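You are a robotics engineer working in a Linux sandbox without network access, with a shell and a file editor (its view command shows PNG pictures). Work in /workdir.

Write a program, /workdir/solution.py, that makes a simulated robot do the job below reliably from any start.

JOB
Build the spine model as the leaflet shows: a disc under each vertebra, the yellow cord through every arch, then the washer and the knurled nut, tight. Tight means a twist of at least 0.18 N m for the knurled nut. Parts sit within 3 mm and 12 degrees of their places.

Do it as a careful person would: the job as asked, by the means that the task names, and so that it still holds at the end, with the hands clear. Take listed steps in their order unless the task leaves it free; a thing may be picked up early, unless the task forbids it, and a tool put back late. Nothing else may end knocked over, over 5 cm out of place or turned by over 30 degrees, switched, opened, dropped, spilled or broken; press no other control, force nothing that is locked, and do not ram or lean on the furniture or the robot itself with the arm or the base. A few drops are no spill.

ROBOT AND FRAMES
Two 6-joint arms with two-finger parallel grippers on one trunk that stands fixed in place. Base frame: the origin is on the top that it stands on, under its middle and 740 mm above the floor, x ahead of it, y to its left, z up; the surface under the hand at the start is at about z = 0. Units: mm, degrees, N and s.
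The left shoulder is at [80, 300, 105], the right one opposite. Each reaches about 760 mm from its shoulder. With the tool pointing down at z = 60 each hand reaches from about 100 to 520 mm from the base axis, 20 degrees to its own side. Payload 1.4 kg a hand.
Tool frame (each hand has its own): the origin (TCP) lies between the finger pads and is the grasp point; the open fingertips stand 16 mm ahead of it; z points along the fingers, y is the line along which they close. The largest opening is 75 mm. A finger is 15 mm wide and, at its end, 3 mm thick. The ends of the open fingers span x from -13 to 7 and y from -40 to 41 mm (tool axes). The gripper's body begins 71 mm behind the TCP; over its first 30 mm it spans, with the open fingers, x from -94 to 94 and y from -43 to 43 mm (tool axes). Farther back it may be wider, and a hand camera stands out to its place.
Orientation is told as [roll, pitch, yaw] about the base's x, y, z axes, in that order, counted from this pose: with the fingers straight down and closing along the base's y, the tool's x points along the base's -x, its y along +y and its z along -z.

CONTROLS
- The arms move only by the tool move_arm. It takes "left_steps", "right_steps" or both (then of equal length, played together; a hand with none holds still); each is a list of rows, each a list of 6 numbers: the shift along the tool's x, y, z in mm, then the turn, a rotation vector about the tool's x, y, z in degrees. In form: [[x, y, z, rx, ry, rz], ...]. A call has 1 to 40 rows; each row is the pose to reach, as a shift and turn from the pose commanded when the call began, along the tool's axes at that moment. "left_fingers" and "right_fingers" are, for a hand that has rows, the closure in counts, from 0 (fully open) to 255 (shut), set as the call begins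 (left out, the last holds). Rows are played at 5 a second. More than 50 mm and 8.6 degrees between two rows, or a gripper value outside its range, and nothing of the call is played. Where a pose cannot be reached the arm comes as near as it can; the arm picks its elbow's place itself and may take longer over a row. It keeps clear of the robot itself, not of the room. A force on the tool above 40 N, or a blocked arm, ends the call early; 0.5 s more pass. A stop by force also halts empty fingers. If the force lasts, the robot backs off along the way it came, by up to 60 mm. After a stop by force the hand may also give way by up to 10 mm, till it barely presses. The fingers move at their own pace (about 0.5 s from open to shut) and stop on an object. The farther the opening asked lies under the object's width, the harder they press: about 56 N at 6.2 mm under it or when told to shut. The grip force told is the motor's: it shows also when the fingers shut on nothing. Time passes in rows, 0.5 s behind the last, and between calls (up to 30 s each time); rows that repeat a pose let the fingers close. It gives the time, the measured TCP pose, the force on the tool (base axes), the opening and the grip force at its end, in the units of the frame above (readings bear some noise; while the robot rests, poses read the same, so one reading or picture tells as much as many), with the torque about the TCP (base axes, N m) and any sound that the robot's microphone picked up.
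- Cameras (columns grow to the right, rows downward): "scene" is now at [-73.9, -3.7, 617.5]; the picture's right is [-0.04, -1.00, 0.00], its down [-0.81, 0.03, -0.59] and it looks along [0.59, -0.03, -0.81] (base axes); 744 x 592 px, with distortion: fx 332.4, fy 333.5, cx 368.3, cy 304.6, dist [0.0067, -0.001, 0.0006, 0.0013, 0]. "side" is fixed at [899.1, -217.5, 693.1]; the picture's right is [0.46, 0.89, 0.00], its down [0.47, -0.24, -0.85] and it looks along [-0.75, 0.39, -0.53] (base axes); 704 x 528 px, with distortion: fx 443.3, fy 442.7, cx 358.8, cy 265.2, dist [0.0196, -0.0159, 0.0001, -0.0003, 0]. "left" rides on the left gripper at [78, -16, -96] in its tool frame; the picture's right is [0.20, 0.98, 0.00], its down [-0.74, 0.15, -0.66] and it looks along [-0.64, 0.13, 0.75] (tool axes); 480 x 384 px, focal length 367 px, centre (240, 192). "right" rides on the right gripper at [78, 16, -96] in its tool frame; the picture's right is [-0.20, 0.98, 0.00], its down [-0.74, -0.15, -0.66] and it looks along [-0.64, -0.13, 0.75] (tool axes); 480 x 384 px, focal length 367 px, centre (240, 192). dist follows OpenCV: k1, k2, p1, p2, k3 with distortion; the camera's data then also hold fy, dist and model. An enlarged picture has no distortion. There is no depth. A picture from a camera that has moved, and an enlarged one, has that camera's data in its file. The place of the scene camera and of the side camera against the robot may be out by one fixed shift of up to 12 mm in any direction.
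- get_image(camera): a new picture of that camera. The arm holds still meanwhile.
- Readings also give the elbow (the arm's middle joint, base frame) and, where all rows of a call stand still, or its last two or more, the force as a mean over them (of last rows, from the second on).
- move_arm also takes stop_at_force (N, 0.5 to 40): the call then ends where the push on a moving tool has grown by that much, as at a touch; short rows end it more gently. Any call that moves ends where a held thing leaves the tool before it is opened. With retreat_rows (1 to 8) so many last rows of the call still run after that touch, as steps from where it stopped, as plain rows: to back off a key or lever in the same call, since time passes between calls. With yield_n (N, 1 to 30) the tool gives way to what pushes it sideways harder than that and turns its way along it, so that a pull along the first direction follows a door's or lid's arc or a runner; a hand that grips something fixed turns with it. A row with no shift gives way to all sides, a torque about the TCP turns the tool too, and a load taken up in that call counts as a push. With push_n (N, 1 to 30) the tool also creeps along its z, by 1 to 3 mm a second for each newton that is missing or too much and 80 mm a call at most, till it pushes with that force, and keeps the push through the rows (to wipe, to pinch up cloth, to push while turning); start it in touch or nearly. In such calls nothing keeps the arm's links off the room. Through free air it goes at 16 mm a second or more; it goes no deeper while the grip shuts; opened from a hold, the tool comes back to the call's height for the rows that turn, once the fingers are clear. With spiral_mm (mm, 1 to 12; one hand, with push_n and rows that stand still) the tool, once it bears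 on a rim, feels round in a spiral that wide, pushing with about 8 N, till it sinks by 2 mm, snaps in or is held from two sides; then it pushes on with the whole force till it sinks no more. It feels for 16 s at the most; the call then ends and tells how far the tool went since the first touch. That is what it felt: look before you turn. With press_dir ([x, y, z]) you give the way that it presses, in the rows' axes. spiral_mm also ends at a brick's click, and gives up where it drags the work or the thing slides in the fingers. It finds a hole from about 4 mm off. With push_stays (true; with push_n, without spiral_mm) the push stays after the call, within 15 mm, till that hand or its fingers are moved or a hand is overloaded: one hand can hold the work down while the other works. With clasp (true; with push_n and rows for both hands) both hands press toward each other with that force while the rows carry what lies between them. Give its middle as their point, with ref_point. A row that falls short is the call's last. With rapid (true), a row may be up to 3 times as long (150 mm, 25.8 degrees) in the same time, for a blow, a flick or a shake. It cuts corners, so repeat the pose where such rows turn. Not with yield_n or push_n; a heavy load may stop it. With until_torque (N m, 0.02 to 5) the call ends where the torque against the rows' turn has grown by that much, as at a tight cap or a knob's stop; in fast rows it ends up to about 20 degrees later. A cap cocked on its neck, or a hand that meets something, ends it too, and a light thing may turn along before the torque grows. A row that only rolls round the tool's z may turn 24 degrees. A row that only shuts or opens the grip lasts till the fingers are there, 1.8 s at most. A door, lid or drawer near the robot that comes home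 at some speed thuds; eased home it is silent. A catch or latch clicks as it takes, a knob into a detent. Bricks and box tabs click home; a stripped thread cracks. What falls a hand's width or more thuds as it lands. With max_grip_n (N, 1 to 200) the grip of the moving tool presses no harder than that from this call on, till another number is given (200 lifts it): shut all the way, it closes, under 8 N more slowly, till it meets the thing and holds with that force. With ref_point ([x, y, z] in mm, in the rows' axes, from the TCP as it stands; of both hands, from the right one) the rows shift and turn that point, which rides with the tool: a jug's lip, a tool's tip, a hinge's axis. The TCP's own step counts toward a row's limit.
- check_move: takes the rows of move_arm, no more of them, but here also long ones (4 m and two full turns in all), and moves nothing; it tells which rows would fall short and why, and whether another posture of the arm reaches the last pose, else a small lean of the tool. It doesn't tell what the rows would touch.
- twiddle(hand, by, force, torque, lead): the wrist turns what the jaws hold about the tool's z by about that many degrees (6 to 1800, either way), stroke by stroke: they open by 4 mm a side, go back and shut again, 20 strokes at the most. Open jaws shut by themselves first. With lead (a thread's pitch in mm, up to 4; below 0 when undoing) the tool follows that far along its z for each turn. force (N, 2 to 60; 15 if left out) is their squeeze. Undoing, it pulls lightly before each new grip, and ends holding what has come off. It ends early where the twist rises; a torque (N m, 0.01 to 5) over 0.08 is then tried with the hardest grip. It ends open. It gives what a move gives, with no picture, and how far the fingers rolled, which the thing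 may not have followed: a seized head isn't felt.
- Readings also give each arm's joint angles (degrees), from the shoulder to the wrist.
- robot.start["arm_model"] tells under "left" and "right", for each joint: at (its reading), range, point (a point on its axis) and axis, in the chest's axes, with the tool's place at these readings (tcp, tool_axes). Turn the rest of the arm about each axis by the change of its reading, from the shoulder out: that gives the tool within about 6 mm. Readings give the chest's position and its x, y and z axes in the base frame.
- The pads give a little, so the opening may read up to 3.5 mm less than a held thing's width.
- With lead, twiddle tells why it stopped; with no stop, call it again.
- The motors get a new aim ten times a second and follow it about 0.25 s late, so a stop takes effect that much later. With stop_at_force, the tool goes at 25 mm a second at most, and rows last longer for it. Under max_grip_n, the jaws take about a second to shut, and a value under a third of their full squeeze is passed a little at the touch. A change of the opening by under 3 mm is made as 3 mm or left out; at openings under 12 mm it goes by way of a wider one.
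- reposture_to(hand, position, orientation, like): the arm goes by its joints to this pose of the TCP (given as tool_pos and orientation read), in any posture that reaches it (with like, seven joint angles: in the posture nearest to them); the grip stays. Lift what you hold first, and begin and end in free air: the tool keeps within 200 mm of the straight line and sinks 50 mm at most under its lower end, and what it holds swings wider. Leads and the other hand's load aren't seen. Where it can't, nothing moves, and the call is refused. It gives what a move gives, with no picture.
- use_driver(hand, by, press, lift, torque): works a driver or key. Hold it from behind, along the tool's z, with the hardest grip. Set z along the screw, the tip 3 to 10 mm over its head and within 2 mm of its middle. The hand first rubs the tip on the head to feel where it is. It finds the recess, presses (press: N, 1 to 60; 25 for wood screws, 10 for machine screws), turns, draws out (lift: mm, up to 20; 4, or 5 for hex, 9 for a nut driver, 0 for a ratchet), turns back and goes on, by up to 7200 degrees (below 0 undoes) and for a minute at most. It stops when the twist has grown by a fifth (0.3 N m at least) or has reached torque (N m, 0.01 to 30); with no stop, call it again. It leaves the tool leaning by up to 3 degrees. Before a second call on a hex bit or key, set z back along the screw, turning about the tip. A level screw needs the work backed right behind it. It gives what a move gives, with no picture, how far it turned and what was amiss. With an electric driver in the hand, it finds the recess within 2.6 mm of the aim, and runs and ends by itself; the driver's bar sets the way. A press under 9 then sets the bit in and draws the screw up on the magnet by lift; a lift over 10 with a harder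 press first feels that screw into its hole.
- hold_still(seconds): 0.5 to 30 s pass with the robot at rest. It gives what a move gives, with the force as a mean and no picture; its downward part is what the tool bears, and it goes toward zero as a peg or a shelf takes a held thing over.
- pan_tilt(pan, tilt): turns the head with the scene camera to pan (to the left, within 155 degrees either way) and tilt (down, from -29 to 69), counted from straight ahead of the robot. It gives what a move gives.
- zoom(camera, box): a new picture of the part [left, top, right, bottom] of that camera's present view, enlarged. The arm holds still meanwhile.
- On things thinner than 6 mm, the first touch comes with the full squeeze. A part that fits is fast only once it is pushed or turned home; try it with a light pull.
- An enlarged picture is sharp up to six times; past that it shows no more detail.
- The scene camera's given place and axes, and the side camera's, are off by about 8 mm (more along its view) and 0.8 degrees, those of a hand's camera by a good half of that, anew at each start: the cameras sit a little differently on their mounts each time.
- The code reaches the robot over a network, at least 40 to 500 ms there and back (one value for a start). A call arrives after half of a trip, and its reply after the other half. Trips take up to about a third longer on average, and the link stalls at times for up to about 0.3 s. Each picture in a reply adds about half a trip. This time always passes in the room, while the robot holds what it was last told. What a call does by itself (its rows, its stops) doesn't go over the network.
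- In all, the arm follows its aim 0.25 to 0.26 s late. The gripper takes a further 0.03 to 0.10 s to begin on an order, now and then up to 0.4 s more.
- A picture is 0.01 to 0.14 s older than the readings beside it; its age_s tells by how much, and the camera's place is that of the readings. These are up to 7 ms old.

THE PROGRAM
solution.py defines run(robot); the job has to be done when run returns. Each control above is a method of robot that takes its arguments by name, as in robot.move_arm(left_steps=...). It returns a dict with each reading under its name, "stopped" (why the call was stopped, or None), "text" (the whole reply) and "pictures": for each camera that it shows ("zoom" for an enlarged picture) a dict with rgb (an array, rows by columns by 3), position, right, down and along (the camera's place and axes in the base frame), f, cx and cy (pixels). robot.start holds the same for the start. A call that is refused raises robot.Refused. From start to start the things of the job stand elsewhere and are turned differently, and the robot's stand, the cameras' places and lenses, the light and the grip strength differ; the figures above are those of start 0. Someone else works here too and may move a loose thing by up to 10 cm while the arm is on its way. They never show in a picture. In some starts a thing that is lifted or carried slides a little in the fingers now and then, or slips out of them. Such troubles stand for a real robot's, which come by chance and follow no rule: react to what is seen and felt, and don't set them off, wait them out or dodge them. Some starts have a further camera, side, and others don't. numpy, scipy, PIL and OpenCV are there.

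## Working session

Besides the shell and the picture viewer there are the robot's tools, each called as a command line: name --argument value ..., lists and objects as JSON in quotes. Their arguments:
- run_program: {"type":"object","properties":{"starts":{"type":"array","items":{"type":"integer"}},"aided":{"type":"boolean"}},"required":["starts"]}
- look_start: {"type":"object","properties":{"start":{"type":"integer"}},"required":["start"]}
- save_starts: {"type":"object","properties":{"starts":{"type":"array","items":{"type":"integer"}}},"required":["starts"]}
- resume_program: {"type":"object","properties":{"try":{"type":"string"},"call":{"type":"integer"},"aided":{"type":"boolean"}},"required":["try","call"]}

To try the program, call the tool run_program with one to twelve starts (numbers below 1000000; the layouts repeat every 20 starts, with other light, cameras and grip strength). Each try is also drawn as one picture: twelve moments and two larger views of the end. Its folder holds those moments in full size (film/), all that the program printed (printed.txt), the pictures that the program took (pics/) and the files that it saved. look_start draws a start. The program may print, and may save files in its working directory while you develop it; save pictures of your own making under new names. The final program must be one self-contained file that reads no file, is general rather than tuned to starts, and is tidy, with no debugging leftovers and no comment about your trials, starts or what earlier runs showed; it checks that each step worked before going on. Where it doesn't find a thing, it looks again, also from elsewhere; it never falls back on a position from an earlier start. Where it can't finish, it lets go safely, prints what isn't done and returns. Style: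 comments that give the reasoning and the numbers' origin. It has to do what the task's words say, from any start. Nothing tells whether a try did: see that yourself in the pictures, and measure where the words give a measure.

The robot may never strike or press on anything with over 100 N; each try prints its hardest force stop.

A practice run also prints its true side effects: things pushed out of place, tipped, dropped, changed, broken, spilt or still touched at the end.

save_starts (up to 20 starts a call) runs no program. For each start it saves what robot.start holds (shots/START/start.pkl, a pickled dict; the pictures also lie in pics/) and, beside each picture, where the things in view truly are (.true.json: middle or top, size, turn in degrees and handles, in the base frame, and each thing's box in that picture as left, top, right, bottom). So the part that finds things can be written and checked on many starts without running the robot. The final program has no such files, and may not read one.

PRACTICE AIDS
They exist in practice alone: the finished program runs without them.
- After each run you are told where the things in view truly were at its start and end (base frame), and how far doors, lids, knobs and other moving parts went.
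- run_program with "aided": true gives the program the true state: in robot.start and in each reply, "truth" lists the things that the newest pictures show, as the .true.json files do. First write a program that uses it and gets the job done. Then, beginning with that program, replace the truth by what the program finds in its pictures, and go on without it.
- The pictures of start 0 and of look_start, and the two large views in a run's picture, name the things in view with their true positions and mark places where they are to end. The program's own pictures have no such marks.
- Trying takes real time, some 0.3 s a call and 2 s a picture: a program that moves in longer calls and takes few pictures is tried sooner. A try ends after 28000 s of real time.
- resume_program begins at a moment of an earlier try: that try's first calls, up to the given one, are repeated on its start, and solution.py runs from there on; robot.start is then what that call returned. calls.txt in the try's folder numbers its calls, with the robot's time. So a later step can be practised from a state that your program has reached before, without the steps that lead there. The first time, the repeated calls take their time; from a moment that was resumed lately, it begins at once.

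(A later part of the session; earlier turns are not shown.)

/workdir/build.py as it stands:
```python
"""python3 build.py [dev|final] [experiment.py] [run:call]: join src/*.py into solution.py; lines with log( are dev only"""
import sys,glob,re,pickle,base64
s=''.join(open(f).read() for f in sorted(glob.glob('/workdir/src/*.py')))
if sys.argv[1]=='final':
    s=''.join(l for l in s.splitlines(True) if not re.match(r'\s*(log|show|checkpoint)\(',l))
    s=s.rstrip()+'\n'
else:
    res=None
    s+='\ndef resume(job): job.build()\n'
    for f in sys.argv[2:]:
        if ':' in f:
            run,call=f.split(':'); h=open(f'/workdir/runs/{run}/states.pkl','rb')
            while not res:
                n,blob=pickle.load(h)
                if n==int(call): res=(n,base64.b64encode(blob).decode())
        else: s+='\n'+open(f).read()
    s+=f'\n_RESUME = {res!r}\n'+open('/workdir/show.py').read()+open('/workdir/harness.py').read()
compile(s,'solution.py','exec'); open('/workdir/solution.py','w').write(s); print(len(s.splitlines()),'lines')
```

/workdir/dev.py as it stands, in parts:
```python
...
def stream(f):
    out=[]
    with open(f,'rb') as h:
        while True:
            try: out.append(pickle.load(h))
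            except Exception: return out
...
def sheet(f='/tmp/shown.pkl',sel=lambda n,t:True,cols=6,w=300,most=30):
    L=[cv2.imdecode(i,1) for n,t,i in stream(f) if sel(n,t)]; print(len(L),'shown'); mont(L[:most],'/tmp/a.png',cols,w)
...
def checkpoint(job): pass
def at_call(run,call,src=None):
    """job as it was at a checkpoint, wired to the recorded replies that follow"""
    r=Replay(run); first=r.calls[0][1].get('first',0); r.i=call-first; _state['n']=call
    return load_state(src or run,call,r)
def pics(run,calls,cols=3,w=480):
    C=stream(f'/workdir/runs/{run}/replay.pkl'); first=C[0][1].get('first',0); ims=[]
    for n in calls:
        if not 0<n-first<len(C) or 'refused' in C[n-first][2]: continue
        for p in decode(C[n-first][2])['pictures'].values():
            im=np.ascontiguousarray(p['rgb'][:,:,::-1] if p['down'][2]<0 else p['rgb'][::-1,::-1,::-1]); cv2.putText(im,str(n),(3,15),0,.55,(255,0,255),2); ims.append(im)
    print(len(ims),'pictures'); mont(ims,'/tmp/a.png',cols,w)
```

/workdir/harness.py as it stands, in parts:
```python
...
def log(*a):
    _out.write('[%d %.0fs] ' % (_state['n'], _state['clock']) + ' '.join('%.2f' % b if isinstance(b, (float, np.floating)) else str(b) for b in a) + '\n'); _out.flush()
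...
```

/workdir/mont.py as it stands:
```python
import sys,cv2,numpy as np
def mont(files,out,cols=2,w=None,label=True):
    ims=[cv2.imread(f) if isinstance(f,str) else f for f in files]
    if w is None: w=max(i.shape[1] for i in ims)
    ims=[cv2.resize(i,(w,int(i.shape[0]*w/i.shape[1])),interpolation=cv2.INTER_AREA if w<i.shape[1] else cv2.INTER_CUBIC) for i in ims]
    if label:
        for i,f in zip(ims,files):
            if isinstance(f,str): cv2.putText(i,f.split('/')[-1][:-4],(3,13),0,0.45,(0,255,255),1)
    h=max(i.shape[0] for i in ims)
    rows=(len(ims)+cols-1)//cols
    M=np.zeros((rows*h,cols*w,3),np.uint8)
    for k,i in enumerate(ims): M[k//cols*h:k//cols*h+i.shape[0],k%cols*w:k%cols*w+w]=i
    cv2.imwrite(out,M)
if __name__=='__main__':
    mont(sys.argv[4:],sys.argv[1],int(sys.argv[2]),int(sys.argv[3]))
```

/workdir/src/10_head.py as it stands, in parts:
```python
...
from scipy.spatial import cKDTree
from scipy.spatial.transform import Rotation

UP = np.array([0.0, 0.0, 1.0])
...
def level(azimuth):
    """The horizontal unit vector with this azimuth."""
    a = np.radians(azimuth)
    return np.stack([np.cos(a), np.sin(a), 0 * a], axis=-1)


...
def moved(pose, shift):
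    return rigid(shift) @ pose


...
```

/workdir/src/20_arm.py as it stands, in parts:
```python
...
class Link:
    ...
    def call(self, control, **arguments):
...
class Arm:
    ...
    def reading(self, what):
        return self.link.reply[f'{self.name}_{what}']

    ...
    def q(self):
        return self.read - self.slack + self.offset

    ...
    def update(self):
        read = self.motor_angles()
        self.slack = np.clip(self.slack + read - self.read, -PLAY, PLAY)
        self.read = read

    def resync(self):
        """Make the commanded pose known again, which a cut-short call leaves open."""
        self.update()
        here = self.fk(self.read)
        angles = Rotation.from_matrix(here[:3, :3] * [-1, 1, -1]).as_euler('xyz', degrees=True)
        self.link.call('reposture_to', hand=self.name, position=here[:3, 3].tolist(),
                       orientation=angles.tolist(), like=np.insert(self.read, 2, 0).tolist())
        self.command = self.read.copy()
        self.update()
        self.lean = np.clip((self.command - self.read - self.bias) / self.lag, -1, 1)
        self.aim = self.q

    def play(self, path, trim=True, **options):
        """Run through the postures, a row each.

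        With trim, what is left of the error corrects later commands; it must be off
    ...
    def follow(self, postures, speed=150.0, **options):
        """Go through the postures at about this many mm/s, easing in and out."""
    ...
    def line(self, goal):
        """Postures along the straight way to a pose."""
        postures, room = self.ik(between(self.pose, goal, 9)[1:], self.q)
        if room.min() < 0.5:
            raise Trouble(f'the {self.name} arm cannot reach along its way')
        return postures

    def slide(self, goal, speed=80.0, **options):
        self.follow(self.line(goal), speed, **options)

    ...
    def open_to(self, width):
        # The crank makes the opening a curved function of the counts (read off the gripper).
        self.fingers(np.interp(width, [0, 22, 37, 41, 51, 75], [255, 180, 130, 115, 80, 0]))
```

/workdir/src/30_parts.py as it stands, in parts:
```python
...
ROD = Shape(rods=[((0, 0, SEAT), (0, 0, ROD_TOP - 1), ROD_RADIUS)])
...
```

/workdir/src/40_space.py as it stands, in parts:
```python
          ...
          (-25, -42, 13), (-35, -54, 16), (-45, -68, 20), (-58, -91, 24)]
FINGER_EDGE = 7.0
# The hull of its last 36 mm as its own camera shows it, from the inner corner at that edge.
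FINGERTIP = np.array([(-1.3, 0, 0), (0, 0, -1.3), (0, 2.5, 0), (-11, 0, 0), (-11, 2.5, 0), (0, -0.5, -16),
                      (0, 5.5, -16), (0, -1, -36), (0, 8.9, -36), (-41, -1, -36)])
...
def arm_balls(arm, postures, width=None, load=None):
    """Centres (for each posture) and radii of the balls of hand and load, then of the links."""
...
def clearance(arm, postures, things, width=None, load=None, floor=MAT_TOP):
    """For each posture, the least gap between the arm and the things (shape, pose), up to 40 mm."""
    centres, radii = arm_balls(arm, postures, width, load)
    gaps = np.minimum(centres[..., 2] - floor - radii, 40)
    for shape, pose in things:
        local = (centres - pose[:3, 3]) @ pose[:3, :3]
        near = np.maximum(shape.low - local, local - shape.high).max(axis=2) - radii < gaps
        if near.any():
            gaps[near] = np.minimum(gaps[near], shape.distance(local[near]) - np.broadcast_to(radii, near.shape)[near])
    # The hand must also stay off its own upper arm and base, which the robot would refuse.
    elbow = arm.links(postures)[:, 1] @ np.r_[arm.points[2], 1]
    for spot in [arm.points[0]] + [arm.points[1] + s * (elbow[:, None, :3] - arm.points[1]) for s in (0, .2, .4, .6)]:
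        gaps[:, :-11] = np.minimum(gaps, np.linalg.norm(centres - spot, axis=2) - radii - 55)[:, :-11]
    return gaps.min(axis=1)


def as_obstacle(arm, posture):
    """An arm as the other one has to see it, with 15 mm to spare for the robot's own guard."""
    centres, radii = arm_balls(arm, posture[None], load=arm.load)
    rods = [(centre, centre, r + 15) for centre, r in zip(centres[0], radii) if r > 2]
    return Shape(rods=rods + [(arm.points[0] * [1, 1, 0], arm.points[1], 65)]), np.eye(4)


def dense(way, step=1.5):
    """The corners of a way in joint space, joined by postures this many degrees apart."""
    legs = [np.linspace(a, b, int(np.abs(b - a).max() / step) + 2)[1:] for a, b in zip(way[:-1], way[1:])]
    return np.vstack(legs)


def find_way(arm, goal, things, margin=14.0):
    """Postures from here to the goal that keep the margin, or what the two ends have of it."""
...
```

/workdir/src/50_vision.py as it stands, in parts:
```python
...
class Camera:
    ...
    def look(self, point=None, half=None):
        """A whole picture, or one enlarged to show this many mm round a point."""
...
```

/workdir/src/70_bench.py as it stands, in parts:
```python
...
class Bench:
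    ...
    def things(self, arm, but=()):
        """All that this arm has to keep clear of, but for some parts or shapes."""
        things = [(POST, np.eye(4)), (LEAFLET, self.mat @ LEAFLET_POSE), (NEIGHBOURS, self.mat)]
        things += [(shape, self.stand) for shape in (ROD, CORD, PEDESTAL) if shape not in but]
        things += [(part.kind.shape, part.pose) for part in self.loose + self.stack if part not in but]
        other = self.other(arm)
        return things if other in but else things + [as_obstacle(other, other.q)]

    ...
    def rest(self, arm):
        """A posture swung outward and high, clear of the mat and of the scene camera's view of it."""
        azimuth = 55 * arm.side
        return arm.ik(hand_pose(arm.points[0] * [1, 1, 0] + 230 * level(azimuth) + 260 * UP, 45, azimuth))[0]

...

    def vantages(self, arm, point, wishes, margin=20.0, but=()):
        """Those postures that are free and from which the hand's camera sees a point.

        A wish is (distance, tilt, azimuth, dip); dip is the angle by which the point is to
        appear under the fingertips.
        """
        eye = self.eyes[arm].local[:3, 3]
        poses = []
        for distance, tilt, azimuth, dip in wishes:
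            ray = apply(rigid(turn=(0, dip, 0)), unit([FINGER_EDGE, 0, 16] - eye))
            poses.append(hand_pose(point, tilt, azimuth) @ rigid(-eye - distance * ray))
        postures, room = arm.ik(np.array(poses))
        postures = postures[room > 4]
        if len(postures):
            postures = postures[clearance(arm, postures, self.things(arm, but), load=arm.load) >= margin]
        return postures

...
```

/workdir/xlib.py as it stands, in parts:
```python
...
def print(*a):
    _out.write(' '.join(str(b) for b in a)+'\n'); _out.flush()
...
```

```bash
cd /workdir && grep -v -e trim -e found -e 'cal [0-9] ' runs/013_start3/out.txt | cut -c1-250 | grep -v '^ '; python3 -c "
from dev import *
pics('013_start3',range(92,102))"
```

```text
[93 164s] 6
[95 170s] checkpoint
[100 170s] seen left 0.61 [ 0.05 -0.97 -0.15] [ 0.21 -0.29 57.3 ] 0.66 0.00
[101 170s] seen right 0.59 [ 2.77 -3.7  -1.17] [ 0.11 -1.3  57.29] 0.57 1.36
[101 170s] misfit [ 2.93 -1.88  0.  ] [0.61 0.   9.73]
[102 173s] left over [ 0.26 -0.47 -0.35]
[103 173s] seen left 0.61 [ 0.7  -1.04 -0.37] [ 0.22 -0.05 57.3 ] 0.76 0.21
[104 173s] seen right 0.58 [ 4.45 -2.81 -1.37] [ 0.22 -0.97 57.29] 0.65 1.35
[104 173s] misfit [ 1.34 -0.59  0.  ] [-2.05  1.42  6.38]
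[105 175s] left over [-0.68  0.23 -0.24]
[106 175s] seen left 0.60 [ 1.16 -1.13 -0.14] [ 0.32 -0.09 57.3 ] 0.74 0.16
[107 175s] seen right 0.60 [ 4.5  -3.21 -0.87] [ 0.42 -1.06 57.29] 0.63 1.35
[107 175s] misfit [-0.44  0.19  0.  ] [-4.08  2.23  3.15]
[107 175s] checkpoint
[108 175s] truth spine stand [294.0, 6.0, 129.0] -82.00 0
[108 175s] truth spinal disc [281.0, 5.0, 253.0] -138.00 0
[108 175s] truth spine model leaflet [587.0, 21.0, 133.0] -84.00 0
[108 175s] truth muscle stimulator [330.0, -374.0, 59.0] 6.00 0
[109 177s] down 3 [-0.04 -0.06 -3.1 ] [-0.2, 0.2, 0.1]
[110 178s] down 6 [-0.1   0.06 -5.88] [1.1, -2.1, 1.2]
[111 178s] down 10 [-0.1   0.05 -9.7 ] [1.1, -1.6, 2.5]
[112 179s] down 15 [ -0.1    0.   -15.27] [0.3, -2.1, 2.1]
[113 181s] down 25 [  0.37  -0.37 -21.75] [-0.4, -1.4, 1.5]
[114 183s] down 50 [  0.43  -0.42 -49.18] [-0.2, -2.4, 1.5]
[115 184s] Traceback (most recent call last):

[115 184s] cpu 0.58
6 pictures
```

View /tmp/a.png

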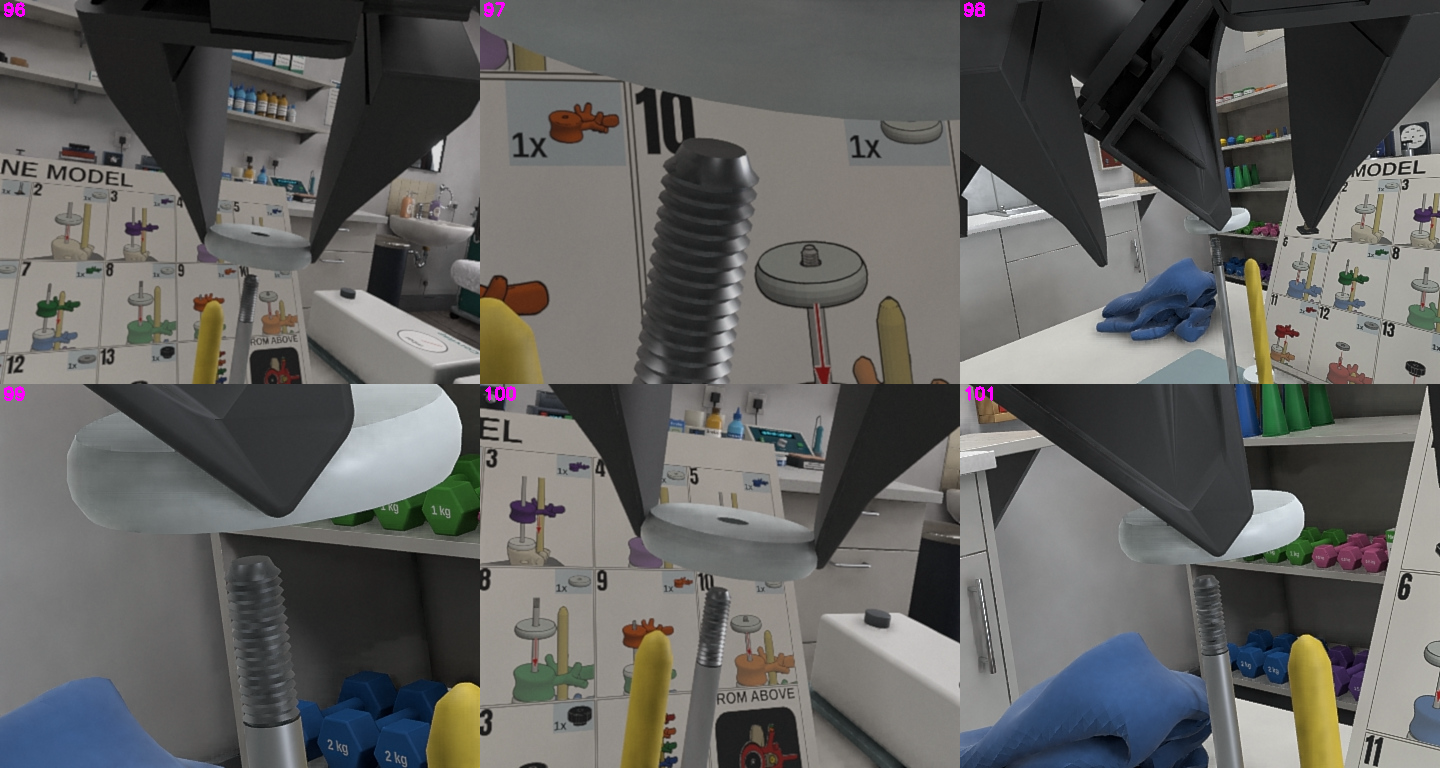

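```bash
cd /workdir && tail -4 runs/013_start3/out.txt; python3 -c "
from dev import *
C=stream('runs/013_start3/replay.pkl'); print(C[-2][2]['text']); print(np.array(C[-2][1]['left_steps'])); print(C[-3][2]['text'][:400])
sheet('runs/013_start3/shown.pkl',lambda n,t:n>105,4,380)"; ls runs/013_start3/film
```

```text
    raise Trouble(f'{control} was refused: {refusal}') from None
<run_path>.Trouble: reposture_to was refused: it found no way there; nothing moved

[115 184s] cpu 0.58
clock: 184.4
left_tool_pos: [272.3, 2.4, 215.3]
left_orientation: [-1.2, -49.0, -23.7]
left_force: [0.1, -2.1, 0.6]
left_torque: [-0.02, 0.01, 0.05]
left_width: 37.1
left_grasp_force: 23.7
left_joint angles: [63.9, -7.2, 0.0, 100.5, 44.7, 118.1, 28.7]
left_elbow: [54.0, 312.1, 367.0]
left hand out of reach, approached as far as the arm can: row 4 (row 4: the arm would meet the other arm; short by 7.0 mm and 1.0 degrees)
right_tool_pos: [226.5, -78.9, 283.4]
right_orientation: [3.4, -44.7, 58.2]
right_force: [0.0, -1.2, -2.0]
right_torque: [0.0, 0.02, -0.01]
right_width: 75.0
right_grasp_force: 0.0
right_joint angles: [47.8, -20.4, 0.0, 92.3, 64.3, 79.3, -7.5]
right_elbow: [12.0, -352.8, 353.0]
left joints allow a turn about the tool's z of: [0.0, -90.0]
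chest position: [-0.1, -0.0, 105.1]
chest axes: [[1.0, 0.0, 0.0], [0.0, 1.0, 0.0], [0.0, 0.0, 1.0]]
head pan, tilt: [1.6, 50.9]
[[ 0.63  0.48  0.97 -0.6  -0.6   0.54]
 [ 3.81  0.4   3.67 -0.58 -0.61  0.56]
 [ 9.    0.05  7.93 -0.28 -0.35  0.24]
 [14.19 -0.3  12.17  0.02 -0.09 -0.09]
 [17.34  0.01 15.07  0.03 -0.02 -0.3 ]
 [18.86  0.28 16.54  0.   -0.   -0.41]]
clock: 182.9
left_tool_pos: [272.8, 2.5, 227.2]
left_orientation: [-1.3, -48.8, -23.5]
left_force: [-0.2, -2.4, 1.5]
left_torque: [0.0, -0.01, 0.03]
left_width: 37.1
left_grasp_force: 23.7
left_joint angles: [63.8, -6.5, 0.0, 97.0, 47.7, 118.0, 28.8]
left_elbow: [56.0, 309.0, 367.1]
right_tool_pos: [226.5, -78.9, 283.4]
right_orientation: [3.4, -44.7, 58.2]
right_force: [-0.6, -1.1, -1.9]
right_to
4 shown
00_0s.png
01_14s.png
02_37s.png
03_61s.png
04_72s.png
05_85s.png
06_95s.png
07_110s.png
08_128s.png
09_152s.png
10_171s.png
11_185s.png
```

View /tmp/a.png

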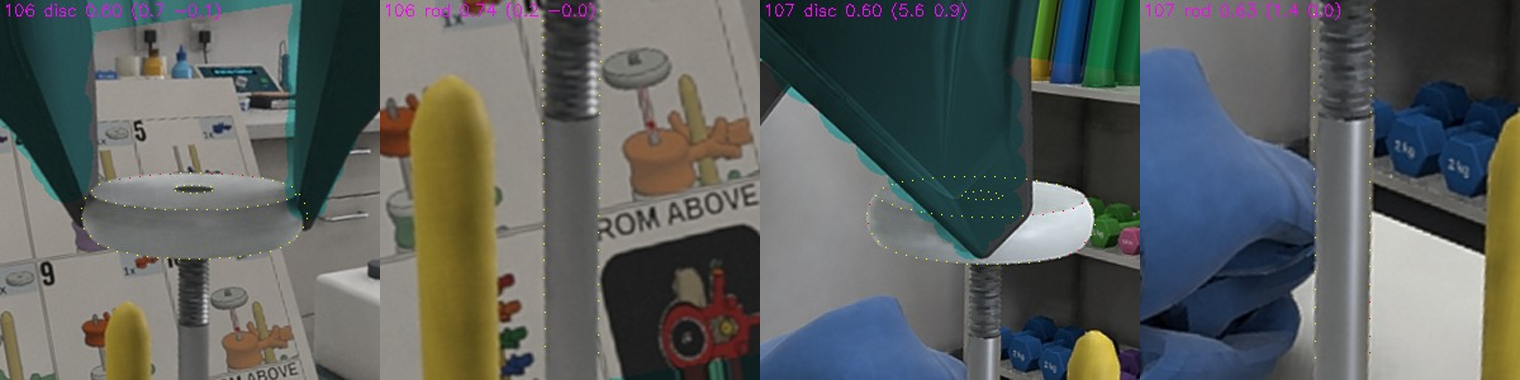

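```bash
cd /workdir && head -2 runs/013_start3/calls.txt | cut -c1-150; tail -2 runs/013_start3/calls.txt | cut -c1-150; python3 - <<'E'
s=open('src/40_space.py').read()
a=s.index('def as_obstacle'); b=s.index('def dense')
s=s[:a]+'''def arms_apart(arm, postures, other, width=None, load=None):
    """The gap between the arms, both as it is and as the robot's own guard reckons it from the motors."""
    gaps = []
    for as_read in (0, 1):
        mine, my_radii = arm_balls(arm, postures - as_read * arm.offset, width, load)
        theirs, their_radii = arm_balls(other, other.q[None] - as_read * other.offset, load=other.load)
        theirs, their_radii = np.vstack([theirs[0], other.points[:2]]), np.r_[their_radii, 55, 55]
        apart = cdist(mine.reshape(-1, 3), theirs) - their_radii
        gaps.append((apart.min(axis=1).reshape(len(postures), -1) - my_radii).min(axis=1) - 5 - as_read * GUARD)
    return np.minimum(*gaps)


'''+s[b:]
s=s.replace('''    """For each posture, the least gap between the arm and the things (shape, pose), up to 40 mm."""''','''    """For each posture, the least gap up to 40 mm to the things, each a (shape, pose) or the other arm."""''')
s=s.replace('''    for shape, pose in things:
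        local''','''    for thing in things:
        if isinstance(thing, Arm):
            gaps[:, 0] = np.minimum(gaps[:, 0], arms_apart(arm, postures, thing, width, load))
            continue
        shape, pose = thing
        local''')
s=s.replace("FINGER_EDGE = 7.0\n","FINGER_EDGE = 7.0\nGUARD = 0\n")
open('src/40_space.py','w').write(s)
s=open('src/10_head.py').read()
s=s.replace("from scipy.spatial.transform","from scipy.spatial.distance import cdist\nfrom scipy.spatial.transform")
open('src/10_head.py','w').write(s)
s=open('src/70_bench.py').read()
s=s.replace("things + [as_obstacle(other, other.q)]","things + [other]")
a=s.index('    def go('); b=s.index('    def vantages')
s=s[:a]+'''    def make_way(self, arm, postures, margin=10.0):
        """Send the other arm to rest if it is near these postures of this one."""
        other = self.other(arm)
        if arms_apart(arm, postures, other, load=arm.load).min() < margin:
            other.follow(find_way(other, self.rest(other), self.things(other)))

    def go(self, arm, posture, margin=14.0):
        """Travel to a posture by a free way."""
        self.make_way(arm, posture[None])
        if np.abs(posture - arm.q).max() > 0.5:
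            arm.follow(find_way(arm, posture, self.things(arm), margin), 120 if arm.load else 170)

'''+s[b:]
open('src/70_bench.py','w').write(s)
s=open('src/20_arm.py').read()
s=s.replace('''        self.link.call('reposture_to', hand=self.name, position=here[:3, 3].tolist(),
                       orientation=angles.tolist(), like=np.insert(self.read, 2, 0).tolist())
        self.command = self.read.copy()
''','''        self.command = self.read.copy()
        try:
            self.link.call('reposture_to', hand=self.name, position=here[:3, 3].tolist(),
                           orientation=angles.tolist(), like=np.insert(self.read, 2, 0).tolist())
        except Trouble:
            # Refused close to the other arm; then the command is still about one lag ahead.
            self.command += self.bias + self.lean * self.lag
''')
open('src/20_arm.py','w').write(s)
E
cat > /tmp/t4.py <<'E'
import sys,time; sys.path.insert(0,'/workdir')
from dev import *
b=at_call('013_start3',107); arm,other=b.arms
b.link.reply=b.link.robot.calls[-2][2]; arm.update()
print(arms_apart(arm,arm.q[None],other)); 
o=arm.offset.copy(),other.offset.copy()
arm.read=arm.q; other.read=other.q; arm.offset*=0; other.offset*=0; print('true',arms_apart(arm,arm.q[None],other))
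t=time.time(); arms_apart(arm,np.tile(arm.q,(20,1)),other); print(time.time()-t, arm_balls(arm,arm.q[None])[0].shape)
E
python3 /tmp/t4.py
```

```text
1 0.9 s reposture_to
2 3.6 s move_arm
114 182.9 s move_arm
115 184.4 s move_arm
[-8.73]
true [-3.95]
0.01242375373840332 (1, 174, 3)
```

```bash
cd /workdir && sed -i '/^GUARD = 0/d; s/ - 5 - as_read \* GUARD)/ - 5)/' src/40_space.py && cat > xl.py <<'E'
def tr(b,word=''):
    r=b.link.call('get_image',camera='scene'); T=r.get('truth',[]); T=T.get('things',[]) if isinstance(T,dict) else T
    log('truth',*[(t['name'][-12:],t['centre'],t.get('yaw'),t.get('tilt')) for t in T if word in t['name'] and 'centre' in t and t['centre'][2]>62 and 'leafl' not in t['name']])
def heard(b): log('reply',[l for l in b.link.reply['text'].split('\n') if not l.startswith(('left_','right_','chest','head','clock'))])
def run(robot): pass
E
cat > x4.py <<'E'
def resume(b):
    arm=b.arms[0]; other=b.arms[1]
    g=moved(arm.pose,[.4,-.2,0])
    arm.slide(moved(g,-15*UP),20,trim=False)
    b.make_way(arm,arm.line(moved(g,-110*UP)))
    for dz in (80,95,100,105,110,115,120):
        arm.slide(moved(g,-dz*UP),60,trim=False); log('down',dz,arm.pose[:3,3]-g[:3,3],arm.reading('force'),clearance(arm,arm.q[None],[(ROD,b.stand)]))
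    b.eyes[arm].look(); tr(b); checkpoint(b)
    arm.slide(moved(g,-95*UP),60,trim=False)
    arm.open_to(56); heard(b); tr(b)
    arm.slide(moved(arm.pose,-70*level(-25))); heard(b)
E
python3 build.py dev xl.py x4.py 013_start3:107
```

```text
1451 lines
```

resume_program --try "013_start3" --call 107 --aided true

```text
start 3: the program ran to its end; ended at 199 s after 15 calls; force stops 0; side effects: none; picture: runs/014_start3/film.png
truly, at the start (base frame, mm): spine stand middle [294.0, 6.0, 129.0], turned -82.0 degrees; spinal disc middle [267.0, 107.0, 14.0], turned 101.0 degrees; purple vertebra middle [431.0, -187.0, 22.0], turned -72.0 degrees; spinal disc middle [311.0, 236.0, 14.0], turned -82.0 degrees; blue vertebra middle [351.0, 136.0, 22.0], turned -92.0 degrees; spinal disc middle [434.0, 169.0, 14.0], turned 12.0 degrees; green vertebra middle [263.0, -139.0, 22.0], turned -77.0 degrees; spinal disc middle [235.0, -239.0, 14.0], turned -82.0 degrees; orange vertebra middle [215.0, 206.0, 22.0], turned -90.0 degrees; spinal disc middle [324.0, -224.0, 14.0], turned -82.0 degrees; red vertebra middle [370.0, -109.0, 22.0], turned -88.0 degrees; thick washer middle [415.0, 99.0, 12.0], turned -82.0 degrees; knurled nut middle [435.0, -40.0, 18.0], turned -82.0 degrees; muscle stimulator middle [330.0, -374.0, 59.0], turned 6.0 degrees; blue shorts middle [455.0, 449.0, 33.0], its own corners (two of the hem, then the upper outer ends) [[507.0, 446.0, 1.0], [487.0, 564.0, 1.0], [378.0, 565.0, 5.0], [369.0, 414.0, 3.0]], the middle of its top edge [429.0, 525.0, 1.0], 19% lying open; green lead middle [468.0, -447.0, 13.0]
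truly, at the end (base frame, mm): spine stand middle [294.0, 6.0, 129.0], turned -82.0 degrees; spinal disc middle [267.0, 107.0, 14.0], turned 101.0 degrees; purple vertebra middle [431.0, -187.0, 22.0], turned -72.0 degrees; spinal disc middle [281.0, 5.0, 76.0], turned -139.0 degrees; blue vertebra middle [351.0, 136.0, 22.0], turned -92.0 degrees; spinal disc middle [434.0, 169.0, 14.0], turned 12.0 degrees; green vertebra middle [263.0, -139.0, 22.0], turned -77.0 degrees; spinal disc middle [235.0, -239.0, 14.0], turned -82.0 degrees; orange vertebra middle [215.0, 205.0, 22.0], turned -90.0 degrees; spinal disc middle [324.0, -224.0, 14.0], turned -82.0 degrees; red vertebra middle [370.0, -109.0, 22.0], turned -88.0 degrees; thick washer middle [415.0, 99.0, 12.0], turned -82.0 degrees; knurled nut middle [435.0, -40.0, 18.0], turned -82.0 degrees; spine model board middle [312.0, 9.0, 5.0], turned -82.0 degrees; green plug middle [241.0, -473.0, 17.0], turned 97.0 degrees; yellow plug middle [245.0, -504.0, 17.0], turned 97.0 degrees
```

```bash
cd /workdir && cat > o <<'E'
#!/bin/bash
# o [run]: tidy log of the newest (or given) run
r=${1:-$(ls runs | tail -1)}; grep -v -e '] trim' -e '] found' -e '] cal [0-9] ' runs/$r/out.txt | grep -v -e '^    ' | cut -c1-230
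E
chmod +x o; ./o
```

```text
[110 185s] down 80 [  0.66  -1.03 -77.88] [0.2, -3.1, 0.8] [15.07]
[111 187s] down 95 [  0.67  -1.06 -92.39] [-0.5, -0.2, 0.1] [15.04]
[112 188s] down 100 [  0.68  -0.97 -95.06] [0.2, -1.2, 1.0] [14.31]
[113 189s] down 105 [   0.65   -0.9  -101.98] [-0.8, -0.6, 0.5] [10.23]
[114 190s] down 110 [   0.65   -1.01 -106.56] [-0.3, 0.0, 1.0] [6.85]
[115 191s] down 115 [   0.92   -1.27 -113.03] [-0.7, -0.3, 0.4] [1.32]
[116 192s] down 120 [   0.94   -1.3  -116.86] [-4.0, 1.4, 4.4] [-1.47]
[118 192s] truth ('spine stand', [294.0, 6.0, 129.0], -82.0, 0) ('spinal disc', [282.0, 4.0, 135.0], -139.0, 4)
[118 192s] checkpoint
[120 196s] reply ["left joints allow a turn about the tool's z of: [150.0, -90.0]"]
[121 196s] truth ('spine stand', [294.0, 6.0, 129.0], -82.0, 0) ('spinal disc', [281.0, 5.0, 76.0], -139.0, 0)
[122 199s] reply ["left joints allow a turn about the tool's z of: [170.0, -80.0]"]
[122 199s] cpu 0.17
```

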